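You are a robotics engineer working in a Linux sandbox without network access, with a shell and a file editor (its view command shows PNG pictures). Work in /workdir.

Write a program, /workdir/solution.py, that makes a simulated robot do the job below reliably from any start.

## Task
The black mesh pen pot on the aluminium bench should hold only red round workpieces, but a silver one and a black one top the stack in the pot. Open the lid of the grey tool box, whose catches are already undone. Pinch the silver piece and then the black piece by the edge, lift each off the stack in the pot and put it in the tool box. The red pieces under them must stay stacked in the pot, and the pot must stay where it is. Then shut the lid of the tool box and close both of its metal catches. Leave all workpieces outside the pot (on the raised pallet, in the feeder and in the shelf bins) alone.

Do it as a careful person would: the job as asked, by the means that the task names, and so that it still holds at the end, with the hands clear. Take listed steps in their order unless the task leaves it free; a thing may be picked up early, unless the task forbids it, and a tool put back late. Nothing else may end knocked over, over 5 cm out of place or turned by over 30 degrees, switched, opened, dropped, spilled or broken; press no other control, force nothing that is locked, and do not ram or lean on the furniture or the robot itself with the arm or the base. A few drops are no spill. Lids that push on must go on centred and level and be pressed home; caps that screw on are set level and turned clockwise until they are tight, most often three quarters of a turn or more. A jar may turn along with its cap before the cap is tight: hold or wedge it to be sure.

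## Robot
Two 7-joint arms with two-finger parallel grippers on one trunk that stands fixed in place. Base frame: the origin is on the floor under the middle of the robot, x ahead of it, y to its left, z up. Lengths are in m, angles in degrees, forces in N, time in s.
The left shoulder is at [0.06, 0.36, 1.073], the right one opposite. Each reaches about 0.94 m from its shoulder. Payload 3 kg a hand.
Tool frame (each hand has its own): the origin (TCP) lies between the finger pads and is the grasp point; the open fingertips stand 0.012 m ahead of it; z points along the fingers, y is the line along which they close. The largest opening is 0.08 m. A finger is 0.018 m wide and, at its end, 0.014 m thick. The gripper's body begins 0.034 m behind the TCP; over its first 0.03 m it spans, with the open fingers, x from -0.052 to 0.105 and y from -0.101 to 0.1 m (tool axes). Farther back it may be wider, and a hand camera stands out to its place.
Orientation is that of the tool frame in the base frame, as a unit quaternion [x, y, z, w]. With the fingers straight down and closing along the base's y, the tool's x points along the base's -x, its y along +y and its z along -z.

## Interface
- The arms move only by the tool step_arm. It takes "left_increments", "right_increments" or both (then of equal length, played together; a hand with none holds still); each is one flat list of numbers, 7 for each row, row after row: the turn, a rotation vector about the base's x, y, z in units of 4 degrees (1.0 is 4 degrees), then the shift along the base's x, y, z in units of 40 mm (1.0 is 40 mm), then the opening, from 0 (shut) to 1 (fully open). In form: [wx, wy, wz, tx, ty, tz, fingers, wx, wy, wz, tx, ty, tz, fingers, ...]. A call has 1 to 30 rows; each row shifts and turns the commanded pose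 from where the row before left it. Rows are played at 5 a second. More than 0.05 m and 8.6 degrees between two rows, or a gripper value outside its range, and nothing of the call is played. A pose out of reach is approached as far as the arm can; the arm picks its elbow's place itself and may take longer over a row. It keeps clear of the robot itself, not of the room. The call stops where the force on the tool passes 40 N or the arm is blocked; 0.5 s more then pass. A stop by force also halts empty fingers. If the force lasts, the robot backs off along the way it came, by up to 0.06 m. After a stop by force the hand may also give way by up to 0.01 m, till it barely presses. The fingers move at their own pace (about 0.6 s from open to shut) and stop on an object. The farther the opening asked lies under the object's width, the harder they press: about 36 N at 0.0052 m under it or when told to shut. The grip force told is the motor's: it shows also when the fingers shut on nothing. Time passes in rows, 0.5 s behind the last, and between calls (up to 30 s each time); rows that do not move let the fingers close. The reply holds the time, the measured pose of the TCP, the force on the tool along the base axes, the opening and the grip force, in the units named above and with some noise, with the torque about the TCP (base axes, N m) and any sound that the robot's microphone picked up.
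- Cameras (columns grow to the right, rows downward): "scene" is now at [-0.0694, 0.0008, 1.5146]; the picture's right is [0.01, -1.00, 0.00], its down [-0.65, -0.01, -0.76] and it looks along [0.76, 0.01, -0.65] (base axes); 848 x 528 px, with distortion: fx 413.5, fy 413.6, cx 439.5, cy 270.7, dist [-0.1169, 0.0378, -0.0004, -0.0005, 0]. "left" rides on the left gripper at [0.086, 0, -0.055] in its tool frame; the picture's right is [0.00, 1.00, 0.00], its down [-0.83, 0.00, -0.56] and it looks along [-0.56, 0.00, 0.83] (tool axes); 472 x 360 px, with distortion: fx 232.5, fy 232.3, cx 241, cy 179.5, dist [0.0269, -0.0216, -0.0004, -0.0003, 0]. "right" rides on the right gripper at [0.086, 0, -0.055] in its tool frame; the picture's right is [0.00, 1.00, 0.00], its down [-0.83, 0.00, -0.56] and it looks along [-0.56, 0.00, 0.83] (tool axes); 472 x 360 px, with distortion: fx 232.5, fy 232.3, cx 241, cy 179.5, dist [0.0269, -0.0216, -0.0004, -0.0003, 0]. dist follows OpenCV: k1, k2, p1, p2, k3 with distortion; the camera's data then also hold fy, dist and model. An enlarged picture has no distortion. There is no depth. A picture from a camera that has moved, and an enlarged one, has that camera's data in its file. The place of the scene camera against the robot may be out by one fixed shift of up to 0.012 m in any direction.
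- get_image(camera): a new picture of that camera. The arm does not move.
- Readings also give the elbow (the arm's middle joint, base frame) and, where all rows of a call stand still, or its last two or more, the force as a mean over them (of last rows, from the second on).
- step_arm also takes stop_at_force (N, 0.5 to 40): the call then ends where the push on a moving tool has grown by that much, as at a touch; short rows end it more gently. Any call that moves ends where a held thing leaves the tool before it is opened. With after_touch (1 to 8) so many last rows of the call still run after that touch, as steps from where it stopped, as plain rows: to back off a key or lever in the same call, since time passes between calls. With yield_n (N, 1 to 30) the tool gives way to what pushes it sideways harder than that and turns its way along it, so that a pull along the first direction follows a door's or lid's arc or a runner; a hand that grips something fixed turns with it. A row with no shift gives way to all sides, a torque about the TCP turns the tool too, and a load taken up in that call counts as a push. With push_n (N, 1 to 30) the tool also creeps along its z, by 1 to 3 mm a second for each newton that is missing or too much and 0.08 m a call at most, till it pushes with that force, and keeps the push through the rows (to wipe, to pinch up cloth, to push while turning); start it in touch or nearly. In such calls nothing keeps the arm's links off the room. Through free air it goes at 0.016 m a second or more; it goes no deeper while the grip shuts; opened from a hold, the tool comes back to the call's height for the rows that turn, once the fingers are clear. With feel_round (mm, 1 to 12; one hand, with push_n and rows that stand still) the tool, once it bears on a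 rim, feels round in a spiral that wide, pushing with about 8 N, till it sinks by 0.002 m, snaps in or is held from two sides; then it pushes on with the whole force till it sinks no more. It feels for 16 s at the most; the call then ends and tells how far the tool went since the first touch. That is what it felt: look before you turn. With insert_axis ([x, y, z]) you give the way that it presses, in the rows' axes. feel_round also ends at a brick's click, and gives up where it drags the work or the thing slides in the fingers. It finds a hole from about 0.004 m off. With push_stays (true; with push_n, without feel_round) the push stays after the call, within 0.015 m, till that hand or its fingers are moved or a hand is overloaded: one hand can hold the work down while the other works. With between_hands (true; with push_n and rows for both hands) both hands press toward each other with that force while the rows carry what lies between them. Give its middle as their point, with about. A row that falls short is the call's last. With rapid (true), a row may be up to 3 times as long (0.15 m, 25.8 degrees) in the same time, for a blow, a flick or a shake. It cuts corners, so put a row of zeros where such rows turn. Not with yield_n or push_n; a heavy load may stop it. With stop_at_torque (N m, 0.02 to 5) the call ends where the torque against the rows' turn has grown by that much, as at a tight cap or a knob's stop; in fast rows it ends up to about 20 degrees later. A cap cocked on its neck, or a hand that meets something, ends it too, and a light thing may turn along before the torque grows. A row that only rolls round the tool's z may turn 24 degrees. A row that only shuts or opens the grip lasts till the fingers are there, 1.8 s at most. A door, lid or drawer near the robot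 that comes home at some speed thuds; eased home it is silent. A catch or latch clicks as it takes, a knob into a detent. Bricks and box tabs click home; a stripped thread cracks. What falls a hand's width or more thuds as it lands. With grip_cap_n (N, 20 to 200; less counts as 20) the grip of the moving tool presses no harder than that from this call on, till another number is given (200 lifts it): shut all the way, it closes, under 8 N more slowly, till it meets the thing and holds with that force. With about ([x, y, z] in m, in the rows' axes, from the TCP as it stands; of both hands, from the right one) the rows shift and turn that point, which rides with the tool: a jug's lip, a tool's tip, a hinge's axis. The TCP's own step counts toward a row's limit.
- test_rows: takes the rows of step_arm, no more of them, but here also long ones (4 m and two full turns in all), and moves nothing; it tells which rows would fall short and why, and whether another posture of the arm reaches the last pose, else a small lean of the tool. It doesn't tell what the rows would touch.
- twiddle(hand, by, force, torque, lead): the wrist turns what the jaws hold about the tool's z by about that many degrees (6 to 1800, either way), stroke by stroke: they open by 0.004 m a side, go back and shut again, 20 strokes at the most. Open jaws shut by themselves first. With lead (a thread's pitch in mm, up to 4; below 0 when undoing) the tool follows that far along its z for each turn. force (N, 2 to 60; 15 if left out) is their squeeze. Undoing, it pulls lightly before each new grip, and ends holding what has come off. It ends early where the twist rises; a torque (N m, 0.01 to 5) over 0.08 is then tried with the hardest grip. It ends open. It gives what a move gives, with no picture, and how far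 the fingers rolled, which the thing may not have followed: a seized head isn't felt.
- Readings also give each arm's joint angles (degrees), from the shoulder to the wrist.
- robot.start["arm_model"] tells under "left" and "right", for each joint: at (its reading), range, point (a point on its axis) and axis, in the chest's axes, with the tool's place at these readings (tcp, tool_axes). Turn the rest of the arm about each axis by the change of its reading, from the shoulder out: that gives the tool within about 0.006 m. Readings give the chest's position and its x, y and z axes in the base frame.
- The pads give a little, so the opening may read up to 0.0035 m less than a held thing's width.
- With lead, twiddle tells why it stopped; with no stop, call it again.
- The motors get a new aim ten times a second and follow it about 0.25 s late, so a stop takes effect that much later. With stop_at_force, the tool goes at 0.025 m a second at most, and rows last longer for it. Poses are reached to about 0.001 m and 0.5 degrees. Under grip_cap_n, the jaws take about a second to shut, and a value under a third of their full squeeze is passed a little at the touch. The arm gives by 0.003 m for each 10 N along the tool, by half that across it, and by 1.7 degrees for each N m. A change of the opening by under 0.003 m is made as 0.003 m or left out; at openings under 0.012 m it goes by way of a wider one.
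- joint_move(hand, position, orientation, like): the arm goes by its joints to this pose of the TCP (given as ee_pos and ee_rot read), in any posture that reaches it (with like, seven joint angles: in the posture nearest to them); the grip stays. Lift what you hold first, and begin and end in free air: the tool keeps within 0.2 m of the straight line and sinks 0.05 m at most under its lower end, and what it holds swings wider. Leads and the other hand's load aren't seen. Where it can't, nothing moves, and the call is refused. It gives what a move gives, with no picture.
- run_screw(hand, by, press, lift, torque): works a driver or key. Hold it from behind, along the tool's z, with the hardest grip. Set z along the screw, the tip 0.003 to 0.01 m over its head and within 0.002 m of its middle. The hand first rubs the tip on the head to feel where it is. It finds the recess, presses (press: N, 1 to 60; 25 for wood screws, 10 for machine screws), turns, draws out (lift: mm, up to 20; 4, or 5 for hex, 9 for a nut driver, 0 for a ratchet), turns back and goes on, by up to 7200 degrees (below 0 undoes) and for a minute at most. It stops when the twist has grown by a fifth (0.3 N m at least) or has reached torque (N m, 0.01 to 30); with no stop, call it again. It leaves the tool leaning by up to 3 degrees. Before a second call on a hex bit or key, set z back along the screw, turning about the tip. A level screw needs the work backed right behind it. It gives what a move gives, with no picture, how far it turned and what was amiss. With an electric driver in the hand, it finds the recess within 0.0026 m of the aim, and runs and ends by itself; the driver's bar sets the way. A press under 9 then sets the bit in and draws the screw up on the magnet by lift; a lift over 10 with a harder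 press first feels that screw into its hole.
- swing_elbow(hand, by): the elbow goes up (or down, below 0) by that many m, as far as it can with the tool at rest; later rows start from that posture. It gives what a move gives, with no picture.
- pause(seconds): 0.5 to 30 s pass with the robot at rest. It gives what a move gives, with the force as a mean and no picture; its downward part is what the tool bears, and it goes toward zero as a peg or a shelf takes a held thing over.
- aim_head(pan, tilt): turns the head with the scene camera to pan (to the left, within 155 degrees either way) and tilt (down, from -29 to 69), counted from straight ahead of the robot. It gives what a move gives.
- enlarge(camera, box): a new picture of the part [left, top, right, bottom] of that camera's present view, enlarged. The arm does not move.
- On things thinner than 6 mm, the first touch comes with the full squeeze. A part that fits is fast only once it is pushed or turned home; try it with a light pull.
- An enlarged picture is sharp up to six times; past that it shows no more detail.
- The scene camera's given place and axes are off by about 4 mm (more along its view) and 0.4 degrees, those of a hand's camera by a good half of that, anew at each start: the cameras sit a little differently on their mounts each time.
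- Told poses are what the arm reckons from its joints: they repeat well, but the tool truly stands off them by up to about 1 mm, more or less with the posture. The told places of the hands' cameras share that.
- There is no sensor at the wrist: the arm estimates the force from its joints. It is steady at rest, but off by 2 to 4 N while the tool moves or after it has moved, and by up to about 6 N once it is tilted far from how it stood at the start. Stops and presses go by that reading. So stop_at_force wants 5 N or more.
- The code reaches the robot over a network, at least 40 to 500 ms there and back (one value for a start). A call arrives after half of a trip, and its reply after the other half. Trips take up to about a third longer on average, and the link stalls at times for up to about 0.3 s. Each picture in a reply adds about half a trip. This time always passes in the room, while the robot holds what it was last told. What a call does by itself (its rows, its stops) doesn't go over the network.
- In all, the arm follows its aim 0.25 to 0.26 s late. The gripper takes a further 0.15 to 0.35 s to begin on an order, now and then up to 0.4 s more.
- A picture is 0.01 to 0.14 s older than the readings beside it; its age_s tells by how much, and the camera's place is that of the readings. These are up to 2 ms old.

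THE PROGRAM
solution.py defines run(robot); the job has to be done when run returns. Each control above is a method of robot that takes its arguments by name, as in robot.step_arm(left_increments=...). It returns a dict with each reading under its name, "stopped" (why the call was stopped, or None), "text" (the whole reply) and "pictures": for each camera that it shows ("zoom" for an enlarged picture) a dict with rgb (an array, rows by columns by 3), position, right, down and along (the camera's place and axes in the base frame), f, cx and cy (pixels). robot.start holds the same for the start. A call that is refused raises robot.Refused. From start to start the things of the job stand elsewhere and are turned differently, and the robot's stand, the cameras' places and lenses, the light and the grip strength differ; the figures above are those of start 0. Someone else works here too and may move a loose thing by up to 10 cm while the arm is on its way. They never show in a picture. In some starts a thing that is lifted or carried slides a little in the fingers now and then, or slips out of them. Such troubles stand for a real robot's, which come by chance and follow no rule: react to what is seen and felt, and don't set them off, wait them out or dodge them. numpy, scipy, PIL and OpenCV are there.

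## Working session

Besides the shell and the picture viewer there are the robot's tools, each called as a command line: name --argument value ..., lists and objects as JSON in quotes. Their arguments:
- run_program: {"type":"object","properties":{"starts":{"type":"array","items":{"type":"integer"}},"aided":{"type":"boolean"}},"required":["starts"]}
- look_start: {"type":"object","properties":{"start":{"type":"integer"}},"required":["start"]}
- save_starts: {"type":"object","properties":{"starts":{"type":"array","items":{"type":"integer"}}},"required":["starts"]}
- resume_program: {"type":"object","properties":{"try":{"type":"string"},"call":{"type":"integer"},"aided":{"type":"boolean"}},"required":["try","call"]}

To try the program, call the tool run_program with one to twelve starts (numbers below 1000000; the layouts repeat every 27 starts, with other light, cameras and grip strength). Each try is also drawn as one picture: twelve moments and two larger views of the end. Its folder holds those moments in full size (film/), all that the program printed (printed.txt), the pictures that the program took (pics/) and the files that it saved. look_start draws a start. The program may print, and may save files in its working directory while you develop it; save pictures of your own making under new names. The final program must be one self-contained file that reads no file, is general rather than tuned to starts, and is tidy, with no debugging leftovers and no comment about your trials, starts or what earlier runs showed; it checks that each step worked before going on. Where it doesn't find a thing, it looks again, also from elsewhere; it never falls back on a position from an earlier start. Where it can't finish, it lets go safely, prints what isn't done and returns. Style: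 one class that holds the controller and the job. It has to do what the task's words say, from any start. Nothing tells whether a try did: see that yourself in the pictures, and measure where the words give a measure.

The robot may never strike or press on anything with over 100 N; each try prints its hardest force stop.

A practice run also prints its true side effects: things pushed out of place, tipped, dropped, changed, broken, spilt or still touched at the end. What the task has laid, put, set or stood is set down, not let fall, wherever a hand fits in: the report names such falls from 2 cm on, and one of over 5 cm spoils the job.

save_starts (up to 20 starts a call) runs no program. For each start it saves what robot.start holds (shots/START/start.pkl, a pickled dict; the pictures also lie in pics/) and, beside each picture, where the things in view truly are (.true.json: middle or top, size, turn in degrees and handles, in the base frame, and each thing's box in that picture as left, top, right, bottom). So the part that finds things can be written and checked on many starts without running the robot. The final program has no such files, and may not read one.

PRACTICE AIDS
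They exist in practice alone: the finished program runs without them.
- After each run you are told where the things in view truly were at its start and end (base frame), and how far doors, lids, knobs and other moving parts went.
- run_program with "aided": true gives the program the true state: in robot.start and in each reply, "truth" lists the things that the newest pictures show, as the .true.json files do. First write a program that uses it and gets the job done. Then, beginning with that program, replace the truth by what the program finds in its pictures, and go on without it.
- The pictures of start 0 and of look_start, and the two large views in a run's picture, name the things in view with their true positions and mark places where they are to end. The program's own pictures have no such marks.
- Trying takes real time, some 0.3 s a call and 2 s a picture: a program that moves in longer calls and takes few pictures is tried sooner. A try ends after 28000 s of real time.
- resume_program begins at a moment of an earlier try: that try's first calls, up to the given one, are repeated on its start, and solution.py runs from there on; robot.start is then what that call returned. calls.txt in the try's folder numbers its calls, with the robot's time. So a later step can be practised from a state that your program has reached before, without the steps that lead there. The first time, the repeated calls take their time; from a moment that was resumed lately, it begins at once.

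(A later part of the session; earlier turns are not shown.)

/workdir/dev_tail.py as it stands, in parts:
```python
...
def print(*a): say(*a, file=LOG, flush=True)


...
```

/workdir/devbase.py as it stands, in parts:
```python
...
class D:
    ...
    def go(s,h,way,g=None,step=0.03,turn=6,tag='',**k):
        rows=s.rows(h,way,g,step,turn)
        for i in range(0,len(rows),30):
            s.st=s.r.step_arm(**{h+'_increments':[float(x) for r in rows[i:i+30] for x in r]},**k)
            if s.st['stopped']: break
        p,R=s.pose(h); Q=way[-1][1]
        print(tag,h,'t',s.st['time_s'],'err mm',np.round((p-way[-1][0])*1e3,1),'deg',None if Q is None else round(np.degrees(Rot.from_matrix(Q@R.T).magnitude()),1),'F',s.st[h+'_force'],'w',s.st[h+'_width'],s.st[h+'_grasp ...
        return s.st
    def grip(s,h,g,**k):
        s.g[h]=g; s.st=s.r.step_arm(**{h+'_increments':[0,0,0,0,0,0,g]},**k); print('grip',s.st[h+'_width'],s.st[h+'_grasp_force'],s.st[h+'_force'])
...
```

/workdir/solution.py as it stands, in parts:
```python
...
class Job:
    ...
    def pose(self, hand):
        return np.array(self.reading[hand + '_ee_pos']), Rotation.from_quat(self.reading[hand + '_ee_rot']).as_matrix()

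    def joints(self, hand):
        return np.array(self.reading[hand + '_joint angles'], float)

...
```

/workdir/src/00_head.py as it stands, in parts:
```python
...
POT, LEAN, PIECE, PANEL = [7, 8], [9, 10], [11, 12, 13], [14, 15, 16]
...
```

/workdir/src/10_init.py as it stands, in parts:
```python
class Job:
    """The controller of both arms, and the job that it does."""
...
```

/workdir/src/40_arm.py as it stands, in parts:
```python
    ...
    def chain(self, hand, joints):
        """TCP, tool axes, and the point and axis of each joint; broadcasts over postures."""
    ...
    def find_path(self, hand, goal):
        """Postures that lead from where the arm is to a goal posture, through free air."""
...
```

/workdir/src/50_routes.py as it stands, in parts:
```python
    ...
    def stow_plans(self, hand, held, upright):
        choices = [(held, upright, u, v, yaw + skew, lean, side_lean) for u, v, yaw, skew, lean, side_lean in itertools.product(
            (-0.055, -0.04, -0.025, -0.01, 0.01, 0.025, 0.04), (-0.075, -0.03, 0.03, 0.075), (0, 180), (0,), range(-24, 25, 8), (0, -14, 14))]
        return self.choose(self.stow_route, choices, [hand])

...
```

run_program --starts '[29,42,0,8,12,14,26,20]' --aided true

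```text
start 29: the program ran to its end; ended at 193 s after 106 calls; force stops 0; side effects: none; picture: runs/012_start29/film.png
truly, at the start (base frame, m): tool box lid middle [0.52, -0.036, 0.946], turned to -0.0 degrees (shut 0.0, open 105.0); round workpiece middle [0.53, 0.21, 0.897], turned -90.0 degrees; tool box middle [0.52, -0.038, 0.841], turned 112.0 degrees; round workpiece middle [0.53, 0.21, 0.874], turned -90.0 degrees; tool box left catch middle [0.465, -0.199, 0.861], turned to 100.0 degrees (shut 0.0, open 100.0); tool box right catch middle [0.672, -0.114, 0.861], turned to 100.0 degrees (shut 0.0, open 100.0); round workpiece middle [0.53, 0.21, 0.852], turned -90.0 degrees
truly, at the end (base frame, m): tool box lid middle [0.518, -0.034, 0.946], turned to -0.0 degrees (shut 0.0, open 105.0); round workpiece middle [0.568, -0.072, 0.795], turned -70.0 degrees; tool box middle [0.519, -0.036, 0.841], turned 112.0 degrees; round workpiece middle [0.433, -0.021, 0.795], turned 103.0 degrees; tool box left catch middle [0.455, -0.177, 0.901], turned to 0.0 degrees (shut 0.0, open 100.0); tool box right catch middle [0.663, -0.093, 0.901], turned to 0.0 degrees (shut 0.0, open 100.0); round workpiece middle [0.53, 0.21, 0.852], turned -90.0 degrees
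truly, parts that move: tool box lid turns from 0 (shut) to 105 (open) degrees: -0 at the start, -0 to 105 on the way, -0 at the end; tool box left catch turns from 0 (shut) to 100 (open) degrees: 100 at the start, -0 to 100 on the way, 0 at the end; tool box right catch turns from 0 (shut) to 100 (open) degrees: 100 at the start, -0 to 100 on the way, 0 at the end; FEED key slides from 0 (shut) to 2 (open) mm: -0 at the start, -0 to -0 on the way, -0 at the end; TEST key slides from 0 (shut) to 2 (open) mm: -0 at the start, -0 to -0 on the way, -0 at the end; emergency stop button slides from 0 (shut) to 6 (open) mm: 0 at the start, 0 to 0 on the way, 0 at the end; main switch turns from 0 (shut) to 90 (open) degrees: 0 at the start, 0 to 0 on the way, 0 at the end; top bench drawer unit drawer slides from 0 (shut) to 455 (open) mm: 0 at the start, 0 to 0 on the way, 0 at the end

start 42: the program ran to its end; ended at 173 s after 97 calls; force stops 0; side effects: none; picture: runs/012_start42/film.png
truly, at the start (base frame, m): tool box lid middle [0.581, -0.008, 0.946], turned to -0.0 degrees (shut 0.0, open 105.0); round workpiece middle [0.53, 0.26, 0.897], turned -90.0 degrees; tool box middle [0.582, -0.009, 0.841], turned 133.0 degrees; round workpiece middle [0.53, 0.26, 0.874], turned -90.0 degrees; tool box left catch middle [0.588, -0.179, 0.861], turned to 100.0 degrees (shut 0.0, open 100.0); tool box right catch middle [0.751, -0.025, 0.861], turned to 100.0 degrees (shut 0.0, open 100.0); round workpiece middle [0.53, 0.26, 0.852], turned -90.0 degrees
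truly, at the end (base frame, m): tool box lid middle [0.58, -0.007, 0.946], turned to -0.0 degrees (shut 0.0, open 105.0); round workpiece middle [0.607, 0.074, 0.795], turned 79.0 degrees; tool box middle [0.581, -0.008, 0.841], turned 133.0 degrees; round workpiece middle [0.529, 0.004, 0.795], turned 79.0 degrees; tool box left catch middle [0.572, -0.163, 0.901], turned to 0.0 degrees (shut 0.0, open 100.0); round workpiece middle [0.531, 0.26, 0.852], turned -90.0 degrees; emergency stop button middle [0.875, -0.218, 0.859], slid to 0.0 (shut 0.0, open 0.006); TEST key middle [0.87, -0.166, 0.837], slid to -0.0 (shut 0.0, open 0.002); FEED key middle [0.87, -0.125, 0.837], slid to -0.0 (shut 0.0, open 0.002); main switch middle [0.872, -0.068, 0.845], turned to 0.0 degrees (shut 0.0, open 90.0)
truly, parts that move: tool box lid turns from 0 (shut) to 105 (open) degrees: -0 at the start, -0 to 105 on the way, -0 at the end; tool box left catch turns from 0 (shut) to 100 (open) degrees: 100 at the start, -0 to 100 on the way, 0 at the end; tool box right catch turns from 0 (shut) to 100 (open) degrees: 100 at the start, 100 to 100 on the way, 100 at the end; emergency stop button slides from 0 (shut) to 6 (open) mm: 0 at the start, 0 to 0 on the way, 0 at the end; TEST key slides from 0 (shut) to 2 (open) mm: -0 at the start, -0 to -0 on the way, -0 at the end; FEED key slides from 0 (shut) to 2 (open) mm: -0 at the start, -0 to -0 on the way, -0 at the end; main switch turns from 0 (shut) to 90 (open) degrees: 0 at the start, 0 to 0 on the way, 0 at the end; feeder pusher slides from 0 (shut) to 75 (open) mm: 0 at the start, 0 to 0 on the way, 0 at the end

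start 0: the program ran to its end; ended at 102 s after 64 calls; force stops 0; side effects: stock black is still touched; picture: runs/012_start0/film.png
truly, at the start (base frame, m): tool box lid middle [0.564, -0.193, 0.946], turned to -0.0 degrees (shut 0.0, open 105.0); round workpiece middle [0.58, 0.16, 0.897], turned -90.0 degrees; tool box middle [0.563, -0.195, 0.841], turned 62.0 degrees; round workpiece middle [0.58, 0.16, 0.874], turned -90.0 degrees; tool box left catch middle [0.404, -0.254, 0.861], turned to 100.0 degrees (shut 0.0, open 100.0); tool box right catch middle [0.6, -0.361, 0.861], turned to 100.0 degrees (shut 0.0, open 100.0); round workpiece middle [0.58, 0.16, 0.852], turned -90.0 degrees
truly, at the end (base frame, m): tool box lid middle [0.646, -0.042, 0.994], turned to 105.0 degrees (shut 0.0, open 105.0); round workpiece middle [0.528, -0.201, 0.795], turned -76.0 degrees; tool box middle [0.564, -0.194, 0.841], turned 62.0 degrees; round workpiece middle [0.631, 0.183, 1.174], turned -2.0 degrees; tool box left catch middle [0.404, -0.254, 0.861], turned to 100.0 degrees (shut 0.0, open 100.0); tool box right catch middle [0.601, -0.36, 0.861], turned to 100.0 degrees (shut 0.0, open 100.0); round workpiece middle [0.58, 0.16, 0.852], turned -90.0 degrees; round workpiece middle [0.58, 0.16, 0.829], turned -90.0 degrees; pen pot middle [0.58, 0.16, 0.829], turned -90.0 degrees; round workpiece middle [0.58, 0.16, 0.807], turned -90.0 degrees; eraser middle [0.58, 0.16, 0.79], turned -90.0 degrees
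truly, parts that move: tool box lid turns from 0 (shut) to 105 (open) degrees: -0 at the start, -0 to 105 on the way, 105 at the end; tool box left catch turns from 0 (shut) to 100 (open) degrees: 100 at the start, 100 to 100 on the way, 100 at the end; tool box right catch turns from 0 (shut) to 100 (open) degrees: 100 at the start, 100 to 100 on the way, 100 at the end; emergency stop button slides from 0 (shut) to 6 (open) mm: 0 at the start, 0 to 0 on the way, 0 at the end; main switch turns from 0 (shut) to 90 (open) degrees: 0 at the start, 0 to 0 on the way, 0 at the end; clip handle turns from -1 (shut) to 23 (open) degrees: -1.1 at the start, -1.1 to -1.1 on the way, -1.1 at the end; top bench drawer unit drawer slides from 0 (shut) to 455 (open) mm: 0 at the start, 0 to 0 on the way, 0 at the end; FEED key slides from 0 (shut) to 2 (open) mm: -0 at the start, -0 to -0 on the way, -0 at the end

start 8: the program ran to its end; ended at 212 s after 101 calls; force stops 0; side effects: none; picture: runs/012_start8/film.png
truly, at the start (base frame, m): tool box lid middle [0.463, -0.128, 0.946], turned to -0.0 degrees (shut 0.0, open 105.0); round workpiece middle [0.48, 0.21, 0.897], turned -90.0 degrees; tool box middle [0.464, -0.127, 0.841], turned -137.0 degrees; round workpiece middle [0.48, 0.21, 0.874], turned -90.0 degrees; tool box left catch middle [0.634, -0.123, 0.861], turned to 100.0 degrees (shut 0.0, open 100.0); tool box right catch middle [0.483, 0.042, 0.861], turned to 100.0 degrees (shut 0.0, open 100.0); round workpiece middle [0.48, 0.21, 0.852], turned -90.0 degrees; round workpiece middle [0.48, 0.21, 0.829], turned -90.0 degrees
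truly, at the end (base frame, m): tool box lid middle [0.46, -0.129, 0.946], turned to -0.0 degrees (shut 0.0, open 105.0); tool box middle [0.461, -0.128, 0.841], turned -137.0 degrees; tool box right catch middle [0.464, 0.027, 0.901], turned to 0.0 degrees (shut 0.0, open 100.0); round workpiece middle [0.48, 0.21, 0.852], turned -90.0 degrees
truly, parts that move: tool box lid turns from 0 (shut) to 105 (open) degrees: -0 at the start, -0 to 105 on the way, -0 at the end; tool box left catch turns from 0 (shut) to 100 (open) degrees: 100 at the start, -0 to 100 on the way, 0 at the end; tool box right catch turns from 0 (shut) to 100 (open) degrees: 100 at the start, -0 to 100 on the way, 0 at the end; main switch turns from 0 (shut) to 90 (open) degrees: 0 at the start, 0 to 0 on the way, 0 at the end; FEED key slides from 0 (shut) to 2 (open) mm: -0 at the start, -0 to -0 on the way, -0 at the end; TEST key slides from 0 (shut) to 2 (open) mm: -0 at the start, -0 to -0 on the way, -0 at the end; emergency stop button slides from 0 (shut) to 6 (open) mm: 0 at the start, 0 to 0 on the way, 0 at the end; top bench drawer unit drawer slides from 0 (shut) to 455 (open) mm: 0 at the start, 0 to 0 on the way, 0 at the end

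start 12: the program ran to its end; ended at 68 s after 35 calls; force stops 0; side effects: none; picture: runs/012_start12/film.png
truly, at the start (base frame, m): tool box lid middle [0.52, -0.137, 0.946], turned to -0.0 degrees (shut 0.0, open 105.0); round workpiece middle [0.48, 0.21, 0.897], turned -90.0 degrees; tool box middle [0.521, -0.139, 0.841], turned 113.0 degrees; round workpiece middle [0.48, 0.21, 0.874], turned -90.0 degrees; tool box left catch middle [0.466, -0.3, 0.861], turned to 100.0 degrees (shut 0.0, open 100.0); tool box right catch middle [0.673, -0.214, 0.861], turned to 100.0 degrees (shut 0.0, open 100.0); round workpiece middle [0.48, 0.21, 0.852], turned -90.0 degrees
truly, at the end (base frame, m): tool box lid middle [0.454, 0.021, 0.994], turned to 105.0 degrees (shut 0.0, open 105.0); round workpiece middle [0.522, 0.109, 1.086], turned -85.0 degrees; tool box middle [0.521, -0.139, 0.841], turned 113.0 degrees; round workpiece middle [0.48, 0.21, 0.874], turned -90.0 degrees; tool box left catch middle [0.467, -0.3, 0.861], turned to 100.0 degrees (shut 0.0, open 100.0); tool box right catch middle [0.673, -0.214, 0.861], turned to 100.0 degrees (shut 0.0, open 100.0); round workpiece middle [0.48, 0.21, 0.852], turned -90.0 degrees; round workpiece middle [0.48, 0.21, 0.829], turned -90.0 degrees; pen pot middle [0.48, 0.21, 0.829], turned -90.0 degrees; round workpiece middle [0.48, 0.21, 0.807], turned -90.0 degrees
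truly, parts that move: tool box lid turns from 0 (shut) to 105 (open) degrees: -0 at the start, -0 to 105 on the way, 105 at the end; tool box left catch turns from 0 (shut) to 100 (open) degrees: 100 at the start, 100 to 100 on the way, 100 at the end; tool box right catch turns from 0 (shut) to 100 (open) degrees: 100 at the start, 100 to 100 on the way, 100 at the end; emergency stop button slides from 0 (shut) to 6 (open) mm: 0 at the start, 0 to 0 on the way, 0 at the end; TEST key slides from 0 (shut) to 2 (open) mm: -0 at the start, -0 to -0 on the way, -0 at the end; FEED key slides from 0 (shut) to 2 (open) mm: -0 at the start, -0 to -0 on the way, -0 at the end; main switch turns from 0 (shut) to 90 (open) degrees: 0 at the start, 0 to 0 on the way, 0 at the end; top bench drawer unit drawer slides from 0 (shut) to 455 (open) mm: 0 at the start, 0 to 0 on the way, 0 at the end

start 14: the program ran to its end; ended at 179 s after 106 calls; force stops 0; side effects: none; picture: runs/012_start14/film.png
truly, at the start (base frame, m): tool box lid middle [0.48, -0.176, 0.946], turned to -0.0 degrees (shut 0.0, open 105.0); round workpiece middle [0.48, 0.16, 0.897], turned -90.0 degrees; tool box middle [0.478, -0.177, 0.841], turned 23.0 degrees; round workpiece middle [0.48, 0.16, 0.874], turned -90.0 degrees; tool box left catch middle [0.317, -0.123, 0.861], turned to 100.0 degrees (shut 0.0, open 100.0); tool box right catch middle [0.404, -0.33, 0.861], turned to 100.0 degrees (shut 0.0, open 100.0); round workpiece middle [0.48, 0.16, 0.852], turned -90.0 degrees
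truly, at the end (base frame, m): tool box lid middle [0.481, -0.175, 0.946], turned to -0.0 degrees (shut 0.0, open 105.0); tool box middle [0.48, -0.176, 0.841], turned 23.0 degrees; tool box left catch middle [0.337, -0.115, 0.901], turned to 0.0 degrees (shut 0.0, open 100.0); tool box right catch middle [0.425, -0.321, 0.901], turned to 0.0 degrees (shut 0.0, open 100.0); round workpiece middle [0.48, 0.16, 0.852], turned -90.0 degrees
truly, parts that move: tool box lid turns from 0 (shut) to 105 (open) degrees: -0 at the start, -0 to 105 on the way, -0 at the end; tool box left catch turns from 0 (shut) to 100 (open) degrees: 100 at the start, -0 to 100 on the way, 0 at the end; tool box right catch turns from 0 (shut) to 100 (open) degrees: 100 at the start, -0 to 100 on the way, 0 at the end; main switch turns from 0 (shut) to 90 (open) degrees: 0 at the start, 0 to 0 on the way, 0 at the end; FEED key slides from 0 (shut) to 2 (open) mm: -0 at the start, -0 to -0 on the way, -0 at the end; TEST key slides from 0 (shut) to 2 (open) mm: -0 at the start, -0 to -0 on the way, -0 at the end; emergency stop button slides from 0 (shut) to 6 (open) mm: 0 at the start, 0 to 0 on the way, 0 at the end; top bench drawer unit drawer slides from 0 (shut) to 455 (open) mm: 0 at the start, 0 to 0 on the way, 0 at the end

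start 26: the program ran to its end; ended at 177 s after 98 calls; force stops 0; side effects: none; picture: runs/012_start26/film.png
truly, at the start (base frame, m): tool box lid middle [0.523, 0.069, 0.946], turned to -0.0 degrees (shut 0.0, open 105.0); round workpiece middle [0.53, 0.26, 0.897], turned -90.0 degrees; tool box middle [0.522, 0.071, 0.841], turned -81.0 degrees; round workpiece middle [0.53, 0.26, 0.874], turned -90.0 degrees; tool box left catch middle [0.612, 0.215, 0.861], turned to 100.0 degrees (shut 0.0, open 100.0); tool box right catch middle [0.391, 0.179, 0.861], turned to 100.0 degrees (shut 0.0, open 100.0); round workpiece middle [0.53, 0.26, 0.852], turned -90.0 degrees; round workpiece middle [0.53, 0.26, 0.829], turned -90.0 degrees
truly, at the end (base frame, m): tool box lid middle [0.522, 0.067, 0.946], turned to -0.0 degrees (shut 0.0, open 105.0); tool box middle [0.522, 0.069, 0.841], turned -81.0 degrees; tool box left catch middle [0.615, 0.193, 0.901], turned to 0.0 degrees (shut 0.0, open 100.0); tool box right catch middle [0.394, 0.156, 0.901], turned to 0.0 degrees (shut 0.0, open 100.0); round workpiece middle [0.53, 0.26, 0.852], turned -90.0 degrees
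truly, parts that move: tool box lid turns from 0 (shut) to 105 (open) degrees: -0 at the start, -0 to 105 on the way, -0 at the end; tool box left catch turns from 0 (shut) to 100 (open) degrees: 100 at the start, -0 to 100 on the way, 0 at the end; tool box right catch turns from 0 (shut) to 100 (open) degrees: 100 at the start, -0 to 100 on the way, 0 at the end; top bench drawer unit drawer slides from 0 (shut) to 455 (open) mm: 0 at the start, 0 to 0 on the way, 0 at the end; main switch turns from 0 (shut) to 90 (open) degrees: 0 at the start, 0 to 0 on the way, 0 at the end; FEED key slides from 0 (shut) to 2 (open) mm: -0 at the start, -0 to -0 on the way, -0 at the end; TEST key slides from 0 (shut) to 2 (open) mm: -0 at the start, -0 to -0 on the way, -0 at the end; emergency stop button slides from 0 (shut) to 6 (open) mm: 0 at the start, 0 to 0 on the way, 0 at the end

start 20: the program ran to its end; ended at 197 s after 113 calls; force stops 0; side effects: none; picture: runs/012_start20/film.png
truly, at the start (base frame, m): tool box lid middle [0.585, -0.171, 0.946], turned to -0.0 degrees (shut 0.0, open 105.0); round workpiece middle [0.806, 0.127, 0.897], turned -135.0 degrees; tool box middle [0.583, -0.17, 0.841], turned -17.0 degrees; round workpiece middle [0.806, 0.127, 0.874], turned -135.0 degrees; tool box left catch middle [0.493, -0.026, 0.861], turned to 100.0 degrees (shut 0.0, open 100.0); tool box right catch middle [0.428, -0.24, 0.861], turned to 100.0 degrees (shut 0.0, open 100.0); round workpiece middle [0.806, 0.127, 0.852], turned -135.0 degrees
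truly, at the end (base frame, m): tool box lid middle [0.586, -0.17, 0.946], turned to -0.0 degrees (shut 0.0, open 105.0); tool box middle [0.584, -0.17, 0.841], turned -17.0 degrees; tool box left catch middle [0.514, -0.031, 0.901], turned to 0.0 degrees (shut 0.0, open 100.0); tool box right catch middle [0.449, -0.245, 0.901], turned to 0.0 degrees (shut 0.0, open 100.0); round workpiece middle [0.806, 0.127, 0.852], turned -135.0 degrees
truly, parts that move: tool box lid turns from 0 (shut) to 105 (open) degrees: -0 at the start, -0 to 105 on the way, -0 at the end; tool box left catch turns from 0 (shut) to 100 (open) degrees: 100 at the start, -0 to 100 on the way, 0 at the end; tool box right catch turns from 0 (shut) to 100 (open) degrees: 100 at the start, -0 to 100 on the way, 0 at the end; emergency stop button slides from 0 (shut) to 6 (open) mm: 0 at the start, 0 to 0 on the way, 0 at the end; TEST key slides from 0 (shut) to 2 (open) mm: -0 at the start, -0 to -0 on the way, -0 at the end; FEED key slides from 0 (shut) to 2 (open) mm: -0 at the start, -0 to -0 on the way, -0 at the end; main switch turns from 0 (shut) to 90 (open) degrees: 0 at the start, 0 to 0 on the way, 0 at the end; feeder pusher slides from 0 (shut) to 75 (open) mm: 0 at the start, 0 to 0 on the way, 0 at the end
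```

```bash
cd /workdir; for s in 0 12 42; do echo == $s; grep -v -E "^    |^  File|^Traceback" runs/012_start$s/log.txt | tail -n 6 | cut -c1-260; done; grep -H -o -E "HELD.*tilt [0-9]*" runs/012*/log.txt | cut -c10- | sed 's/.log.txt:HELD off//' | tr '\n' ';'; grep -H -E "heard|REFUSED|stopped" runs/012_start*/log.txt | grep -v "as much as was asked" | cut -c6-200 | grep -v click; grep -H survey runs/012*/log.txt | sed 's/lid.*stack/stack/' | cut -c10-
```

```text
== 0
pot #62 t=99 share 0.73 stack err [-0.4 -0.9] lean [0.3 0.2] topz 0.852 HELD off [-0.  -0.3  0.7] tilt 0 bench 0.0
PLAN stow_route left cost 2.3 [0.025, 0.03, 0, 0, 0] [11, 61, 78, 31]
   REFUSED 64 joint_move it found no way there; nothing moved
<run_path>.Job.Trouble: joint_move was refused: it found no way there; nothing moved

END t=102 calls 64 cpu 11
== 12
PLAN stow_route right cost 2.3 [0.04, -0.03, 0, 8, 0] [12, 51, 207, 46]
   #35 joint_move t=68.0 heard: thud / stopped (right hand): the held thing left the tool; the commanded pose is now the measured one
w_piece
<run_path>.Job.Trouble: the right arm was stopped: stopped (right hand): the held thing left the tool; the commanded pose is now the measured one

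END t=68 calls 35 cpu 9
== 42
  grip #92 0.0 -> 0.0 32.1 at [0.6423, -0.2374, 0.8956] F [1.2, -1.6, -0.4]
   #95 step_arm t=171.8 heard: click
box #97 t=173 share 0.70 box err uv [0.  0.3] yaw -0.07 lid -0.0 catches [0.0, 100.0] bench -0.0
<run_path>.Job.Trouble: no arm can do this here

END t=173 calls 97 cpu 15
start0 [ 1.6  0.4 -0.4] tilt 1;start0 [ 1.1  0.6 -1.2] tilt 0;start0 [-0.  -0.3  0.7] tilt 0;start12 [ 0.2 -0.1 10.6] tilt 1;start14 [-0.6 -0.4  0.9] tilt 0;start14 [-0.8  0.1  3.8] tilt 0;start14 [-0.2  0.4 -0.2] tilt 1;start14 [-0.1 -0.2  3.3] tilt 0;start20 [ 0.4 -0.3  0.2] tilt 0;start20 [ 0.7  0.5 -0. ] tilt 0;start20 [-0.  -0.  -1.1] tilt 0;start20 [-0.4  0.1 -0.9] tilt 0;start26 [-0.5 -0.5  0.2] tilt 1;start26 [-0.2 -0.6  0. ] tilt 1;start26 [ 0.5 -0.4  0.2] tilt 1;start26 [ 0.2 -0.5  0.1] tilt 1;start29 [-0.2  0.1 -0.1] tilt 0;start29 [-0.3 -0.5  0.1] tilt 20;start29 [-0.9  0.5 -0. ] tilt 0;start29 [-1.9  0.6  1.6] tilt 7;start42 [ 0.5 -0.1 -0.1] tilt 1;start42 [ 0.2  0.3 -1.2] tilt 16;start42 [-0.5  0.3 -0.1] tilt 0;start42 [-1.1 -0.7 -0.3] tilt 8;start8 [ 0.  -0.5  0.6] tilt 1;start8 [ 1.1  0.5 -0.3] tilt 0;start8 [0.8 0.2 0.5] tilt 1;start8 [ 0.8 -0.1 -0.2] tilt 0;012_start0/log.txt:   REFUSED 64 joint_move it found no way there; nothing moved
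012_start12/log.txt:   #35 joint_move t=68.0 heard: thud / stopped (right hand): the held thing left the tool; the commanded pose is now the measured one
012_start12/log.txt:    raise self.Trouble(f'the {hand} arm was stopped: {self.reading["stopped"]}')
012_start12/log.txt:<run_path>.Job.Trouble: the right arm was stopped: stopped (right hand): the held thing left the tool; the commanded pose is now the measured one
start0/log.txt:survey #8 t=9 share 0.72 box err uv [0.9 1.6] yaw -0.36 stack err [-2.2 -0.6] lean [ 0. -0.] topz 0.897 panel True [ 0.913 -0.23   0.   ] bench -0.9
start12/log.txt:survey #8 t=10 share 0.79 box err uv [3.3 0.1] yaw -0.14 stack err [-0.9  1.2] lean [ 0. -0.] topz 0.897 panel True [ 0.817 -0.179  2.   ] bench -0.3
start14/log.txt:survey #8 t=10 share 0.25 box err uv [1.9 2. ] yaw -0.03 stack err [-1.6  2.2] lean [ 0. -0.] topz 0.897 panel True [ 0.814 -0.227  2.   ] bench -0.3
start20/log.txt:survey #8 t=9 share 0.25 box err uv [1.  0.2] yaw 0.11 stack err [-2.8  1.7] lean [-0.  0.] topz 0.897 panel True [  0.772  -0.386 314.   ] bench -3.1
start26/log.txt:survey #8 t=10 share 0.30 box err uv [ 1.1 -2. ] yaw 0.08 stack err [-2.9  0.4] lean [0. 0.] topz 0.897 panel True [ 0.859 -0.122  2.   ] bench -1.1
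start29/log.txt:survey #8 t=9 share 0.22 box err uv [ 2.9 -1.3] yaw -0.04 stack err [-0.1  1.1] lean [0. 0.] topz 0.897 panel True [ 0.868 -0.176  0.   ] bench -1.9
start42/log.txt:survey #8 t=10 share 0.75 box err uv [2.5 0.5] yaw 0.09 stack err [-1.2 -0. ] lean [ 0. -0.] topz 0.897 panel True [ 0.865 -0.122  0.   ] bench -1.7
start8/log.txt:survey #8 t=10 share 0.24 box err uv [ 1.9 -0.4] yaw -0.37 stack err [-1.1  0.7] lean [ 0. -0.] topz 0.897 panel True [ 0.817 -0.179  0.   ] bench -1.9
```

```bash
cd /workdir; cat > replay.py <<'E'
from plandev import *
def load(run):
    return pickle.load(open(f'runs/{run}/looks.pkl','rb'))
def job_at(D,l,fix=True):
    j=Job(Record(start=D['start'])); j.reading=l['reading']; st=l['state']; sp=l['spread']
    if len(st)==37:
        keep=[*range(13),*range(17,41)]; a=np.zeros(41); a[keep]=st; b=np.eye(41)*1e-8; b[np.ix_(keep,keep)]=sp; st,sp=a,b
    j.state=np.zeros(len(j.state)); j.state[:len(st)]=st; j.spread[:len(st),:len(st)]=sp
    j.stacked=l['stacked']; j.held=dict(l['held']); j.stowed=dict(l['stowed'])
    j.box_found=j.pot_found=l['tag']!='survey'; j.panel_found=abs(j.state[PANEL]).sum()>0
    return j
E
cat > t2.py <<'E'
from replay import *
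D=load('012_start0'); l=D['looks'][-1]; j=job_at(D,l); j.state[POT]=(0.58,0.16); h='left'; j.opening[h]=0
P=j.stow_plans(h,j.held[h],np.array([0,0,-1.])); path=j.find_path(h,P[0].path[0]); np.set_printoptions(precision=3,suppress=True,linewidth=150)
for q in path: p,R=j.chain(h,q)[:2]; print(q.round(),p,R[:,2],R[:,0])
print(j.arms[h].low,j.arms[h].high)
E
OMP_NUM_THREADS=1 python3 t2.py; tail -n 4 runs/012_start0/calls.txt
```

```text
[ -52.   38.   80.  121.  -44.   60. -189.] [0.58  0.161 0.965] [ 0.    -0.002 -1.   ] [ 0.502 -0.865  0.002]
[-80. -13. 103.  84.   7.  81. -57.] [0.592 0.056 1.3  ] [ 0.243 -0.001 -0.97 ] [-0.153  0.988 -0.039]
[-96. -44. 121.  72.  37.  83.  91.] [ 0.55  -0.156  1.081] [ 0. -0. -1.] [-0.474 -0.88   0.   ]
[-95. -50. 125.  82.  42.  70.  87.] [ 0.55  -0.156  0.961] [ 0. -0. -1.] [-0.474 -0.88   0.   ]
[-164.  -99. -164.   36. -164.  -33. -209.] [164.  99. 164. 174. 164. 179. 119.]
60 96.7 s step_arm
61 99.0 s step_arm
62 99.1 s get_image
63 102.2 s joint_move
```

```bash
cd /workdir; cat src/[0-9]*.py > solution.py; python3 - <<'E'
import pickle
D=pickle.load(open('/workdir/runs/012_start0/looks.pkl','rb'))
open('/workdir/solution.py','a').write('''
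AM=%r
def run(robot):
    robot.start['arm_model']=AM
    j=Job(robot); h='left'; print(j.joints(h), j.pose(h)[0])
    a=np.array([-52,38,80,121,-44,60,-189.]); b=np.array([-80,-13,103,84,7,81,-57.])
    for f,like in ((2/3,1),(0.6,1),(0.75,1),(1,1),(0.5,1),(2/3,0)):
        q=a+(b-a)*f; p,R=j.chain(h,q)[:2]; k=dict(like=q.tolist()) if like else {}
        try:
            r=robot.joint_move(hand=h,position=p.tolist(),orientation=Rotation.from_matrix(R).as_quat().tolist(),**k); print(round(f,2),like,'ok',q.round(),r['left_joint angles'],r['time_s'],r['left_elbow'])
        except robot.Refused as e: print(round(f,2),like,q.round(),p.round(3),e)
'''%D['start']['arm_model'])
E
```

```text
(no output)
```

resume_program --try "012_start0" --call 63

```text
start 0: the program ran to its end; ended at 109 s after 6 calls; force stops 0; side effects: stock black is still touched; picture: runs/013_start0/film.png
truly, at the start (base frame, m): tool box lid middle [0.564, -0.193, 0.946], turned to -0.0 degrees (shut 0.0, open 105.0); round workpiece middle [0.58, 0.16, 0.897], turned -90.0 degrees; tool box middle [0.563, -0.195, 0.841], turned 62.0 degrees; round workpiece middle [0.58, 0.16, 0.874], turned -90.0 degrees; tool box left catch middle [0.404, -0.254, 0.861], turned to 100.0 degrees (shut 0.0, open 100.0); tool box right catch middle [0.6, -0.361, 0.861], turned to 100.0 degrees (shut 0.0, open 100.0); round workpiece middle [0.58, 0.16, 0.852], turned -90.0 degrees
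truly, at the end (base frame, m): tool box lid middle [0.646, -0.042, 0.994], turned to 105.0 degrees (shut 0.0, open 105.0); round workpiece middle [0.528, -0.201, 0.795], turned -76.0 degrees; tool box middle [0.564, -0.194, 0.841], turned 62.0 degrees; round workpiece middle [0.621, 0.15, 1.227], turned 24.0 degrees; tool box left catch middle [0.404, -0.254, 0.861], turned to 100.0 degrees (shut 0.0, open 100.0); tool box right catch middle [0.601, -0.36, 0.861], turned to 100.0 degrees (shut 0.0, open 100.0); round workpiece middle [0.58, 0.16, 0.852], turned -90.0 degrees; round workpiece middle [0.58, 0.16, 0.829], turned -90.0 degrees; pen pot middle [0.58, 0.16, 0.829], turned -90.0 degrees; round workpiece middle [0.58, 0.16, 0.807], turned -90.0 degrees
truly, parts that move: tool box lid turns from 0 (shut) to 105 (open) degrees: -0 at the start, -0 to 105 on the way, 105 at the end; tool box left catch turns from 0 (shut) to 100 (open) degrees: 100 at the start, 100 to 100 on the way, 100 at the end; tool box right catch turns from 0 (shut) to 100 (open) degrees: 100 at the start, 100 to 100 on the way, 100 at the end; TEST key slides from 0 (shut) to 2 (open) mm: -0 at the start, -0 to -0 on the way, -0 at the end; emergency stop button slides from 0 (shut) to 6 (open) mm: 0 at the start, 0 to 0 on the way, 0 at the end; FEED key slides from 0 (shut) to 2 (open) mm: -0 at the start, -0 to -0 on the way, -0 at the end; main switch turns from 0 (shut) to 90 (open) degrees: 0 at the start, 0 to 0 on the way, 0 at the end; clip handle turns from -1 (shut) to 23 (open) degrees: -1.1 at the start, -1.1 to -1.1 on the way, -1.1 at the end
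[ -66.    13.1   91.3  102.2  -19.2   70.5 -122.7] [0.6289 0.1826 1.1907]
0.67 1 ok [ -71.    4.   95.   96.  -10.   74. -101.] [-68.1, 6.6, 94.5, 96.3, -13.0, 74.4, -99.2] 103.5 [0.147, 0.357, 1.388]
0.6 1 ok [ -69.    7.   94.   99.  -13.   73. -110.] [-68.2, 9.9, 94.6, 98.9, -16.0, 72.9, -107.9] 104.5 [0.1541, 0.374, 1.3849]
0.75 1 ok [-73.  -0.  97.  93.  -6.  76. -90.] [-68.8, -0.8, 92.6, 93.3, -5.1, 75.7, -90.4] 105.6 [0.1339, 0.322, 1.3892]
1 1 ok [-80. -13. 103.  84.   7.  81. -57.] [-80.0, -13.1, 102.9, 84.0, 7.0, 80.8, -57.1] 107.2 [0.1242, 0.258, 1.3771]
0.5 1 [ -66.   12.   92.  102.  -18.   70. -123.] [0.626 0.178 1.189] it found no way there; nothing moved
0.67 0 ok [ -71.    4.   95.   96.  -10.   74. -101.] [-57.5, 29.7, 99.7, 94.1, -37.7, 83.4, -83.7] 109.2 [0.206, 0.438, 1.354]
```

```bash
cd /workdir; cat devbase.py > solution.py; cat >> solution.py <<'E'

def run(robot):
    d=D(robot); h='left'; d.st=robot.pause(seconds=0.5); p,R=d.pose(h); d.g[h]=0.7
    c=np.array([0.53,0.21,0.8855+0.012])
    def T():
        r=robot.get_image(camera=h); print('   ',[(t['name'][:3],t['centre']) for t in r['truth'] if t['name'] in('pen pot','round workpiece') and abs(t['centre'][1]-0.21)<0.05])
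    for w in (0.042,0.045,0.048,0.054):
        d.go(h,[(c-[0,0,0.005],R)]); d.go(h,[(c-[0,0,0.005],R)],tag='at')
        d.grip(h,w/0.08)
        d.go(h,[(c-[0,0,0.0215],R)],step=0.002,stop_at_force=5,tag='w%.3f'%w); print('   depth',round((c[2]-d.pose(h)[0][2])*1e3,1)); T()
        if w==0.042: robot.enlarge(camera=h,box=[121,170,361,350])
        d.go(h,[(c-[0,0,0.003],R)],tag='up')
E
```

```text
(no output)
```

resume_program --try "009_start23" --call 50 --aided true

```text
start 23: the program ran to its end; ended at 108 s after 26 calls; force stops 0; side effects: none; picture: runs/014_start23/film.png
truly, at the start (base frame, m): tool box lid middle [0.564, -0.088, 0.946], turned to -0.0 degrees (shut 0.0, open 105.0); round workpiece middle [0.53, 0.21, 0.897], turned -90.0 degrees; tool box middle [0.562, -0.089, 0.841], turned 25.0 degrees; round workpiece middle [0.53, 0.21, 0.874], turned -90.0 degrees; tool box left catch middle [0.399, -0.043, 0.861], turned to 100.0 degrees (shut 0.0, open 100.0); tool box right catch middle [0.495, -0.245, 0.861], turned to 100.0 degrees (shut 0.0, open 100.0); round workpiece middle [0.53, 0.21, 0.852], turned -90.0 degrees
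truly, at the end (base frame, m): tool box lid middle [0.718, -0.014, 0.994], turned to 105.0 degrees (shut 0.0, open 105.0); round workpiece middle [0.511, -0.029, 0.795], turned -65.0 degrees; tool box middle [0.562, -0.088, 0.841], turned 25.0 degrees; round workpiece middle [0.53, 0.21, 0.874], turned -90.0 degrees; tool box left catch middle [0.398, -0.041, 0.861], turned to 100.0 degrees (shut 0.0, open 100.0); tool box right catch middle [0.494, -0.244, 0.861], turned to 100.0 degrees (shut 0.0, open 100.0); round workpiece middle [0.53, 0.21, 0.852], turned -90.0 degrees; round workpiece middle [0.53, 0.21, 0.829], turned -90.0 degrees; pen pot middle [0.53, 0.21, 0.829], turned -90.0 degrees; round workpiece middle [0.53, 0.21, 0.807], turned -90.0 degrees; eraser middle [0.53, 0.21, 0.79], turned -90.0 degrees; sponge middle [0.75, 0.45, 0.807]; top bench drawer unit drawer middle [0.6, 0.07, 0.553], slid to 0.0 (shut 0.0, open 0.455)
truly, parts that move: tool box lid turns from 0 (shut) to 105 (open) degrees: -0 at the start, -0 to 105 on the way, 105 at the end; tool box left catch turns from 0 (shut) to 100 (open) degrees: 100 at the start, 100 to 100 on the way, 100 at the end; tool box right catch turns from 0 (shut) to 100 (open) degrees: 100 at the start, 100 to 100 on the way, 100 at the end; main switch turns from 0 (shut) to 90 (open) degrees: 0 at the start, 0 to 0 on the way, 0 at the end; FEED key slides from 0 (shut) to 2 (open) mm: -0 at the start, -0 to -0 on the way, -0 at the end; TEST key slides from 0 (shut) to 2 (open) mm: -0 at the start, -0 to -0 on the way, -0 at the end; emergency stop button slides from 0 (shut) to 6 (open) mm: 0 at the start, 0 to 0 on the way, 0 at the end; top bench drawer unit drawer slides from 0 (shut) to 455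 (open) mm: 0 at the start, 0 to 0 on the way, 0 at the end
n the row's line, as far along as the tool got {}
   depth 7.3
    [('rou', [0.53, 0.21, 0.874]), ('rou', [0.53, 0.21, 0.852]), ('rou', [0.53, 0.21, 0.829]), ('pen', [0.53, 0.21, 0.829]), ('rou', [0.53, 0.21, 0.807])]
up left t 91.8 err mm [-0.1 -0.7 -0.5] deg 0.0 F [-0.3, 0.0, -0.1] w 0.0425 0.0 stop None {}
 left t 92.6 err mm [0.  0.8 0.4] deg 0.0 F [0.2, 0.1, 0.4] w 0.0425 0.0 stop None {}
at left t 93.5 err mm [ 0.  -0.4 -0.6] deg 0.0 F [-0.9, 0.7, 0.3] w 0.0425 0.1 stop None {}
grip 0.0454 0.1 [-0.9, 0.7, 0.2]
w0.045 left t 96.2 err mm [ 0.  -0.4 14.1] deg 0.0 F [-0.6, -0.1, 0.6] w 0.0454 0.1 stop stopped in row 3 (left hand): the force on the tool changed by as much as was asked; the commanded pose now lies on the row's line, as far along as the tool got {}
   depth 7.4
    [('rou', [0.53, 0.21, 0.874]), ('rou', [0.53, 0.21, 0.852]), ('rou', [0.53, 0.21, 0.829]), ('pen', [0.53, 0.21, 0.829]), ('rou', [0.53, 0.21, 0.807])]
up left t 97.2 err mm [ 0.   0.6 -0.1] deg 0.0 F [-0.4, -1.0, -1.6] w 0.0454 0.1 stop None {}
 left t 98.1 err mm [ 0.3 -0.4 -0.2] deg 0.0 F [-0.6, 0.2, 0.0] w 0.0454 0.0 stop None {}
at left t 98.9 err mm [ 0.3 -0.3 -0.1] deg 0.0 F [-0.6, 0.2, 0.0] w 0.0454 0.1 stop None {}
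grip 0.0485 0.1 [0.1, 1.1, -0.2]
w0.048 left t 101.7 err mm [-0.5 -0.1 13.9] deg 0.0 F [-0.3, 0.4, 0.8] w 0.0485 0.1 stop stopped in row 4 (left hand): the force on the tool changed by as much as was asked; the commanded pose now lies on the row's line, as far along as the tool got {}
   depth 7.6
    [('rou', [0.53, 0.21, 0.874]), ('rou', [0.53, 0.21, 0.852]), ('rou', [0.53, 0.21, 0.829]), ('pen', [0.53, 0.21, 0.829]), ('rou', [0.53, 0.21, 0.807])]
up left t 102.7 err mm [ 0.4  0.  -0.1] deg 0.0 F [-0.1, 1.0, -1.1] w 0.0485 0.1 stop None {}
 left t 103.6 err mm [-0.6 -0.2 -0.1] deg 0.0 F [-0.5, 0.0, -0.6] w 0.0485 0.1 stop None {}
at left t 104.4 err mm [ 0.2  0.1 -0.1] deg 0.0 F [-0.7, 0.0, -0.4] w 0.0485 0.0 stop None {}
grip 0.0545 0.2 [-0.7, 0.0, -0.4]
w0.054 left t 107.2 err mm [ 0.6  0.1 14. ] deg 0.0 F [0.7, 0.1, 0.4] w 0.0545 0.4 stop stopped in row 4 (left hand): the force on the tool changed by as much as was asked; the commanded pose now lies on the row's line, as far along as the tool got {}
   depth 7.5
    [('rou', [0.53, 0.21, 0.874]), ('rou', [0.53, 0.21, 0.852]), ('rou', [0.53, 0.21, 0.829]), ('pen', [0.53, 0.21, 0.829]), ('rou', [0.53, 0.21, 0.807])]
up left t 108.2 err mm [-0.4 -0.1  0. ] deg 0.0 F [0.3, 0.2, -0.8] w 0.0545 0.2 stop None {}
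```

```bash
cd /workdir; ls src; wc -l src/*.py | tail -1; head -n 7 runs/014_start23/printed.txt | cut -c1-200; ls runs/014_start23/pics | grep zoom
```

```text
00_head.py
10_init.py
20_scene.py
30_see.py
40_arm.py
50_routes.py
60_move.py
70_look.py
80_job.py
 1082 total
 left t 87.2 err mm [ 0.1  0.6 -0.5] deg 0.0 F [0.9, -0.8, 0.2] w 0.0564 0.0 stop None {}
at left t 88.1 err mm [ 0.  -0.4  0.7] deg 0.0 F [-0.1, 0.6, -0.1] w 0.0564 0.0 stop None {}
grip 0.0425 0.2 [-0.1, 0.6, -0.1]
w0.042 left t 90.5 err mm [ 0.1 -0.4 14.2] deg 0.0 F [1.1, -0.7, 1.2] w 0.0425 0.1 stop stopped in row 3 (left hand): the force on the tool changed by as much as was asked; the commanded pose now lies
   depth 7.3
    [('rou', [0.53, 0.21, 0.874]), ('rou', [0.53, 0.21, 0.852]), ('rou', [0.53, 0.21, 0.829]), ('pen', [0.53, 0.21, 0.829]), ('rou', [0.53, 0.21, 0.807])]
up left t 91.8 err mm [-0.1 -0.7 -0.5] deg 0.0 F [-0.3, 0.0, -0.1] w 0.0425 0.0 stop None {}
072_zoom.json
072_zoom.png
```

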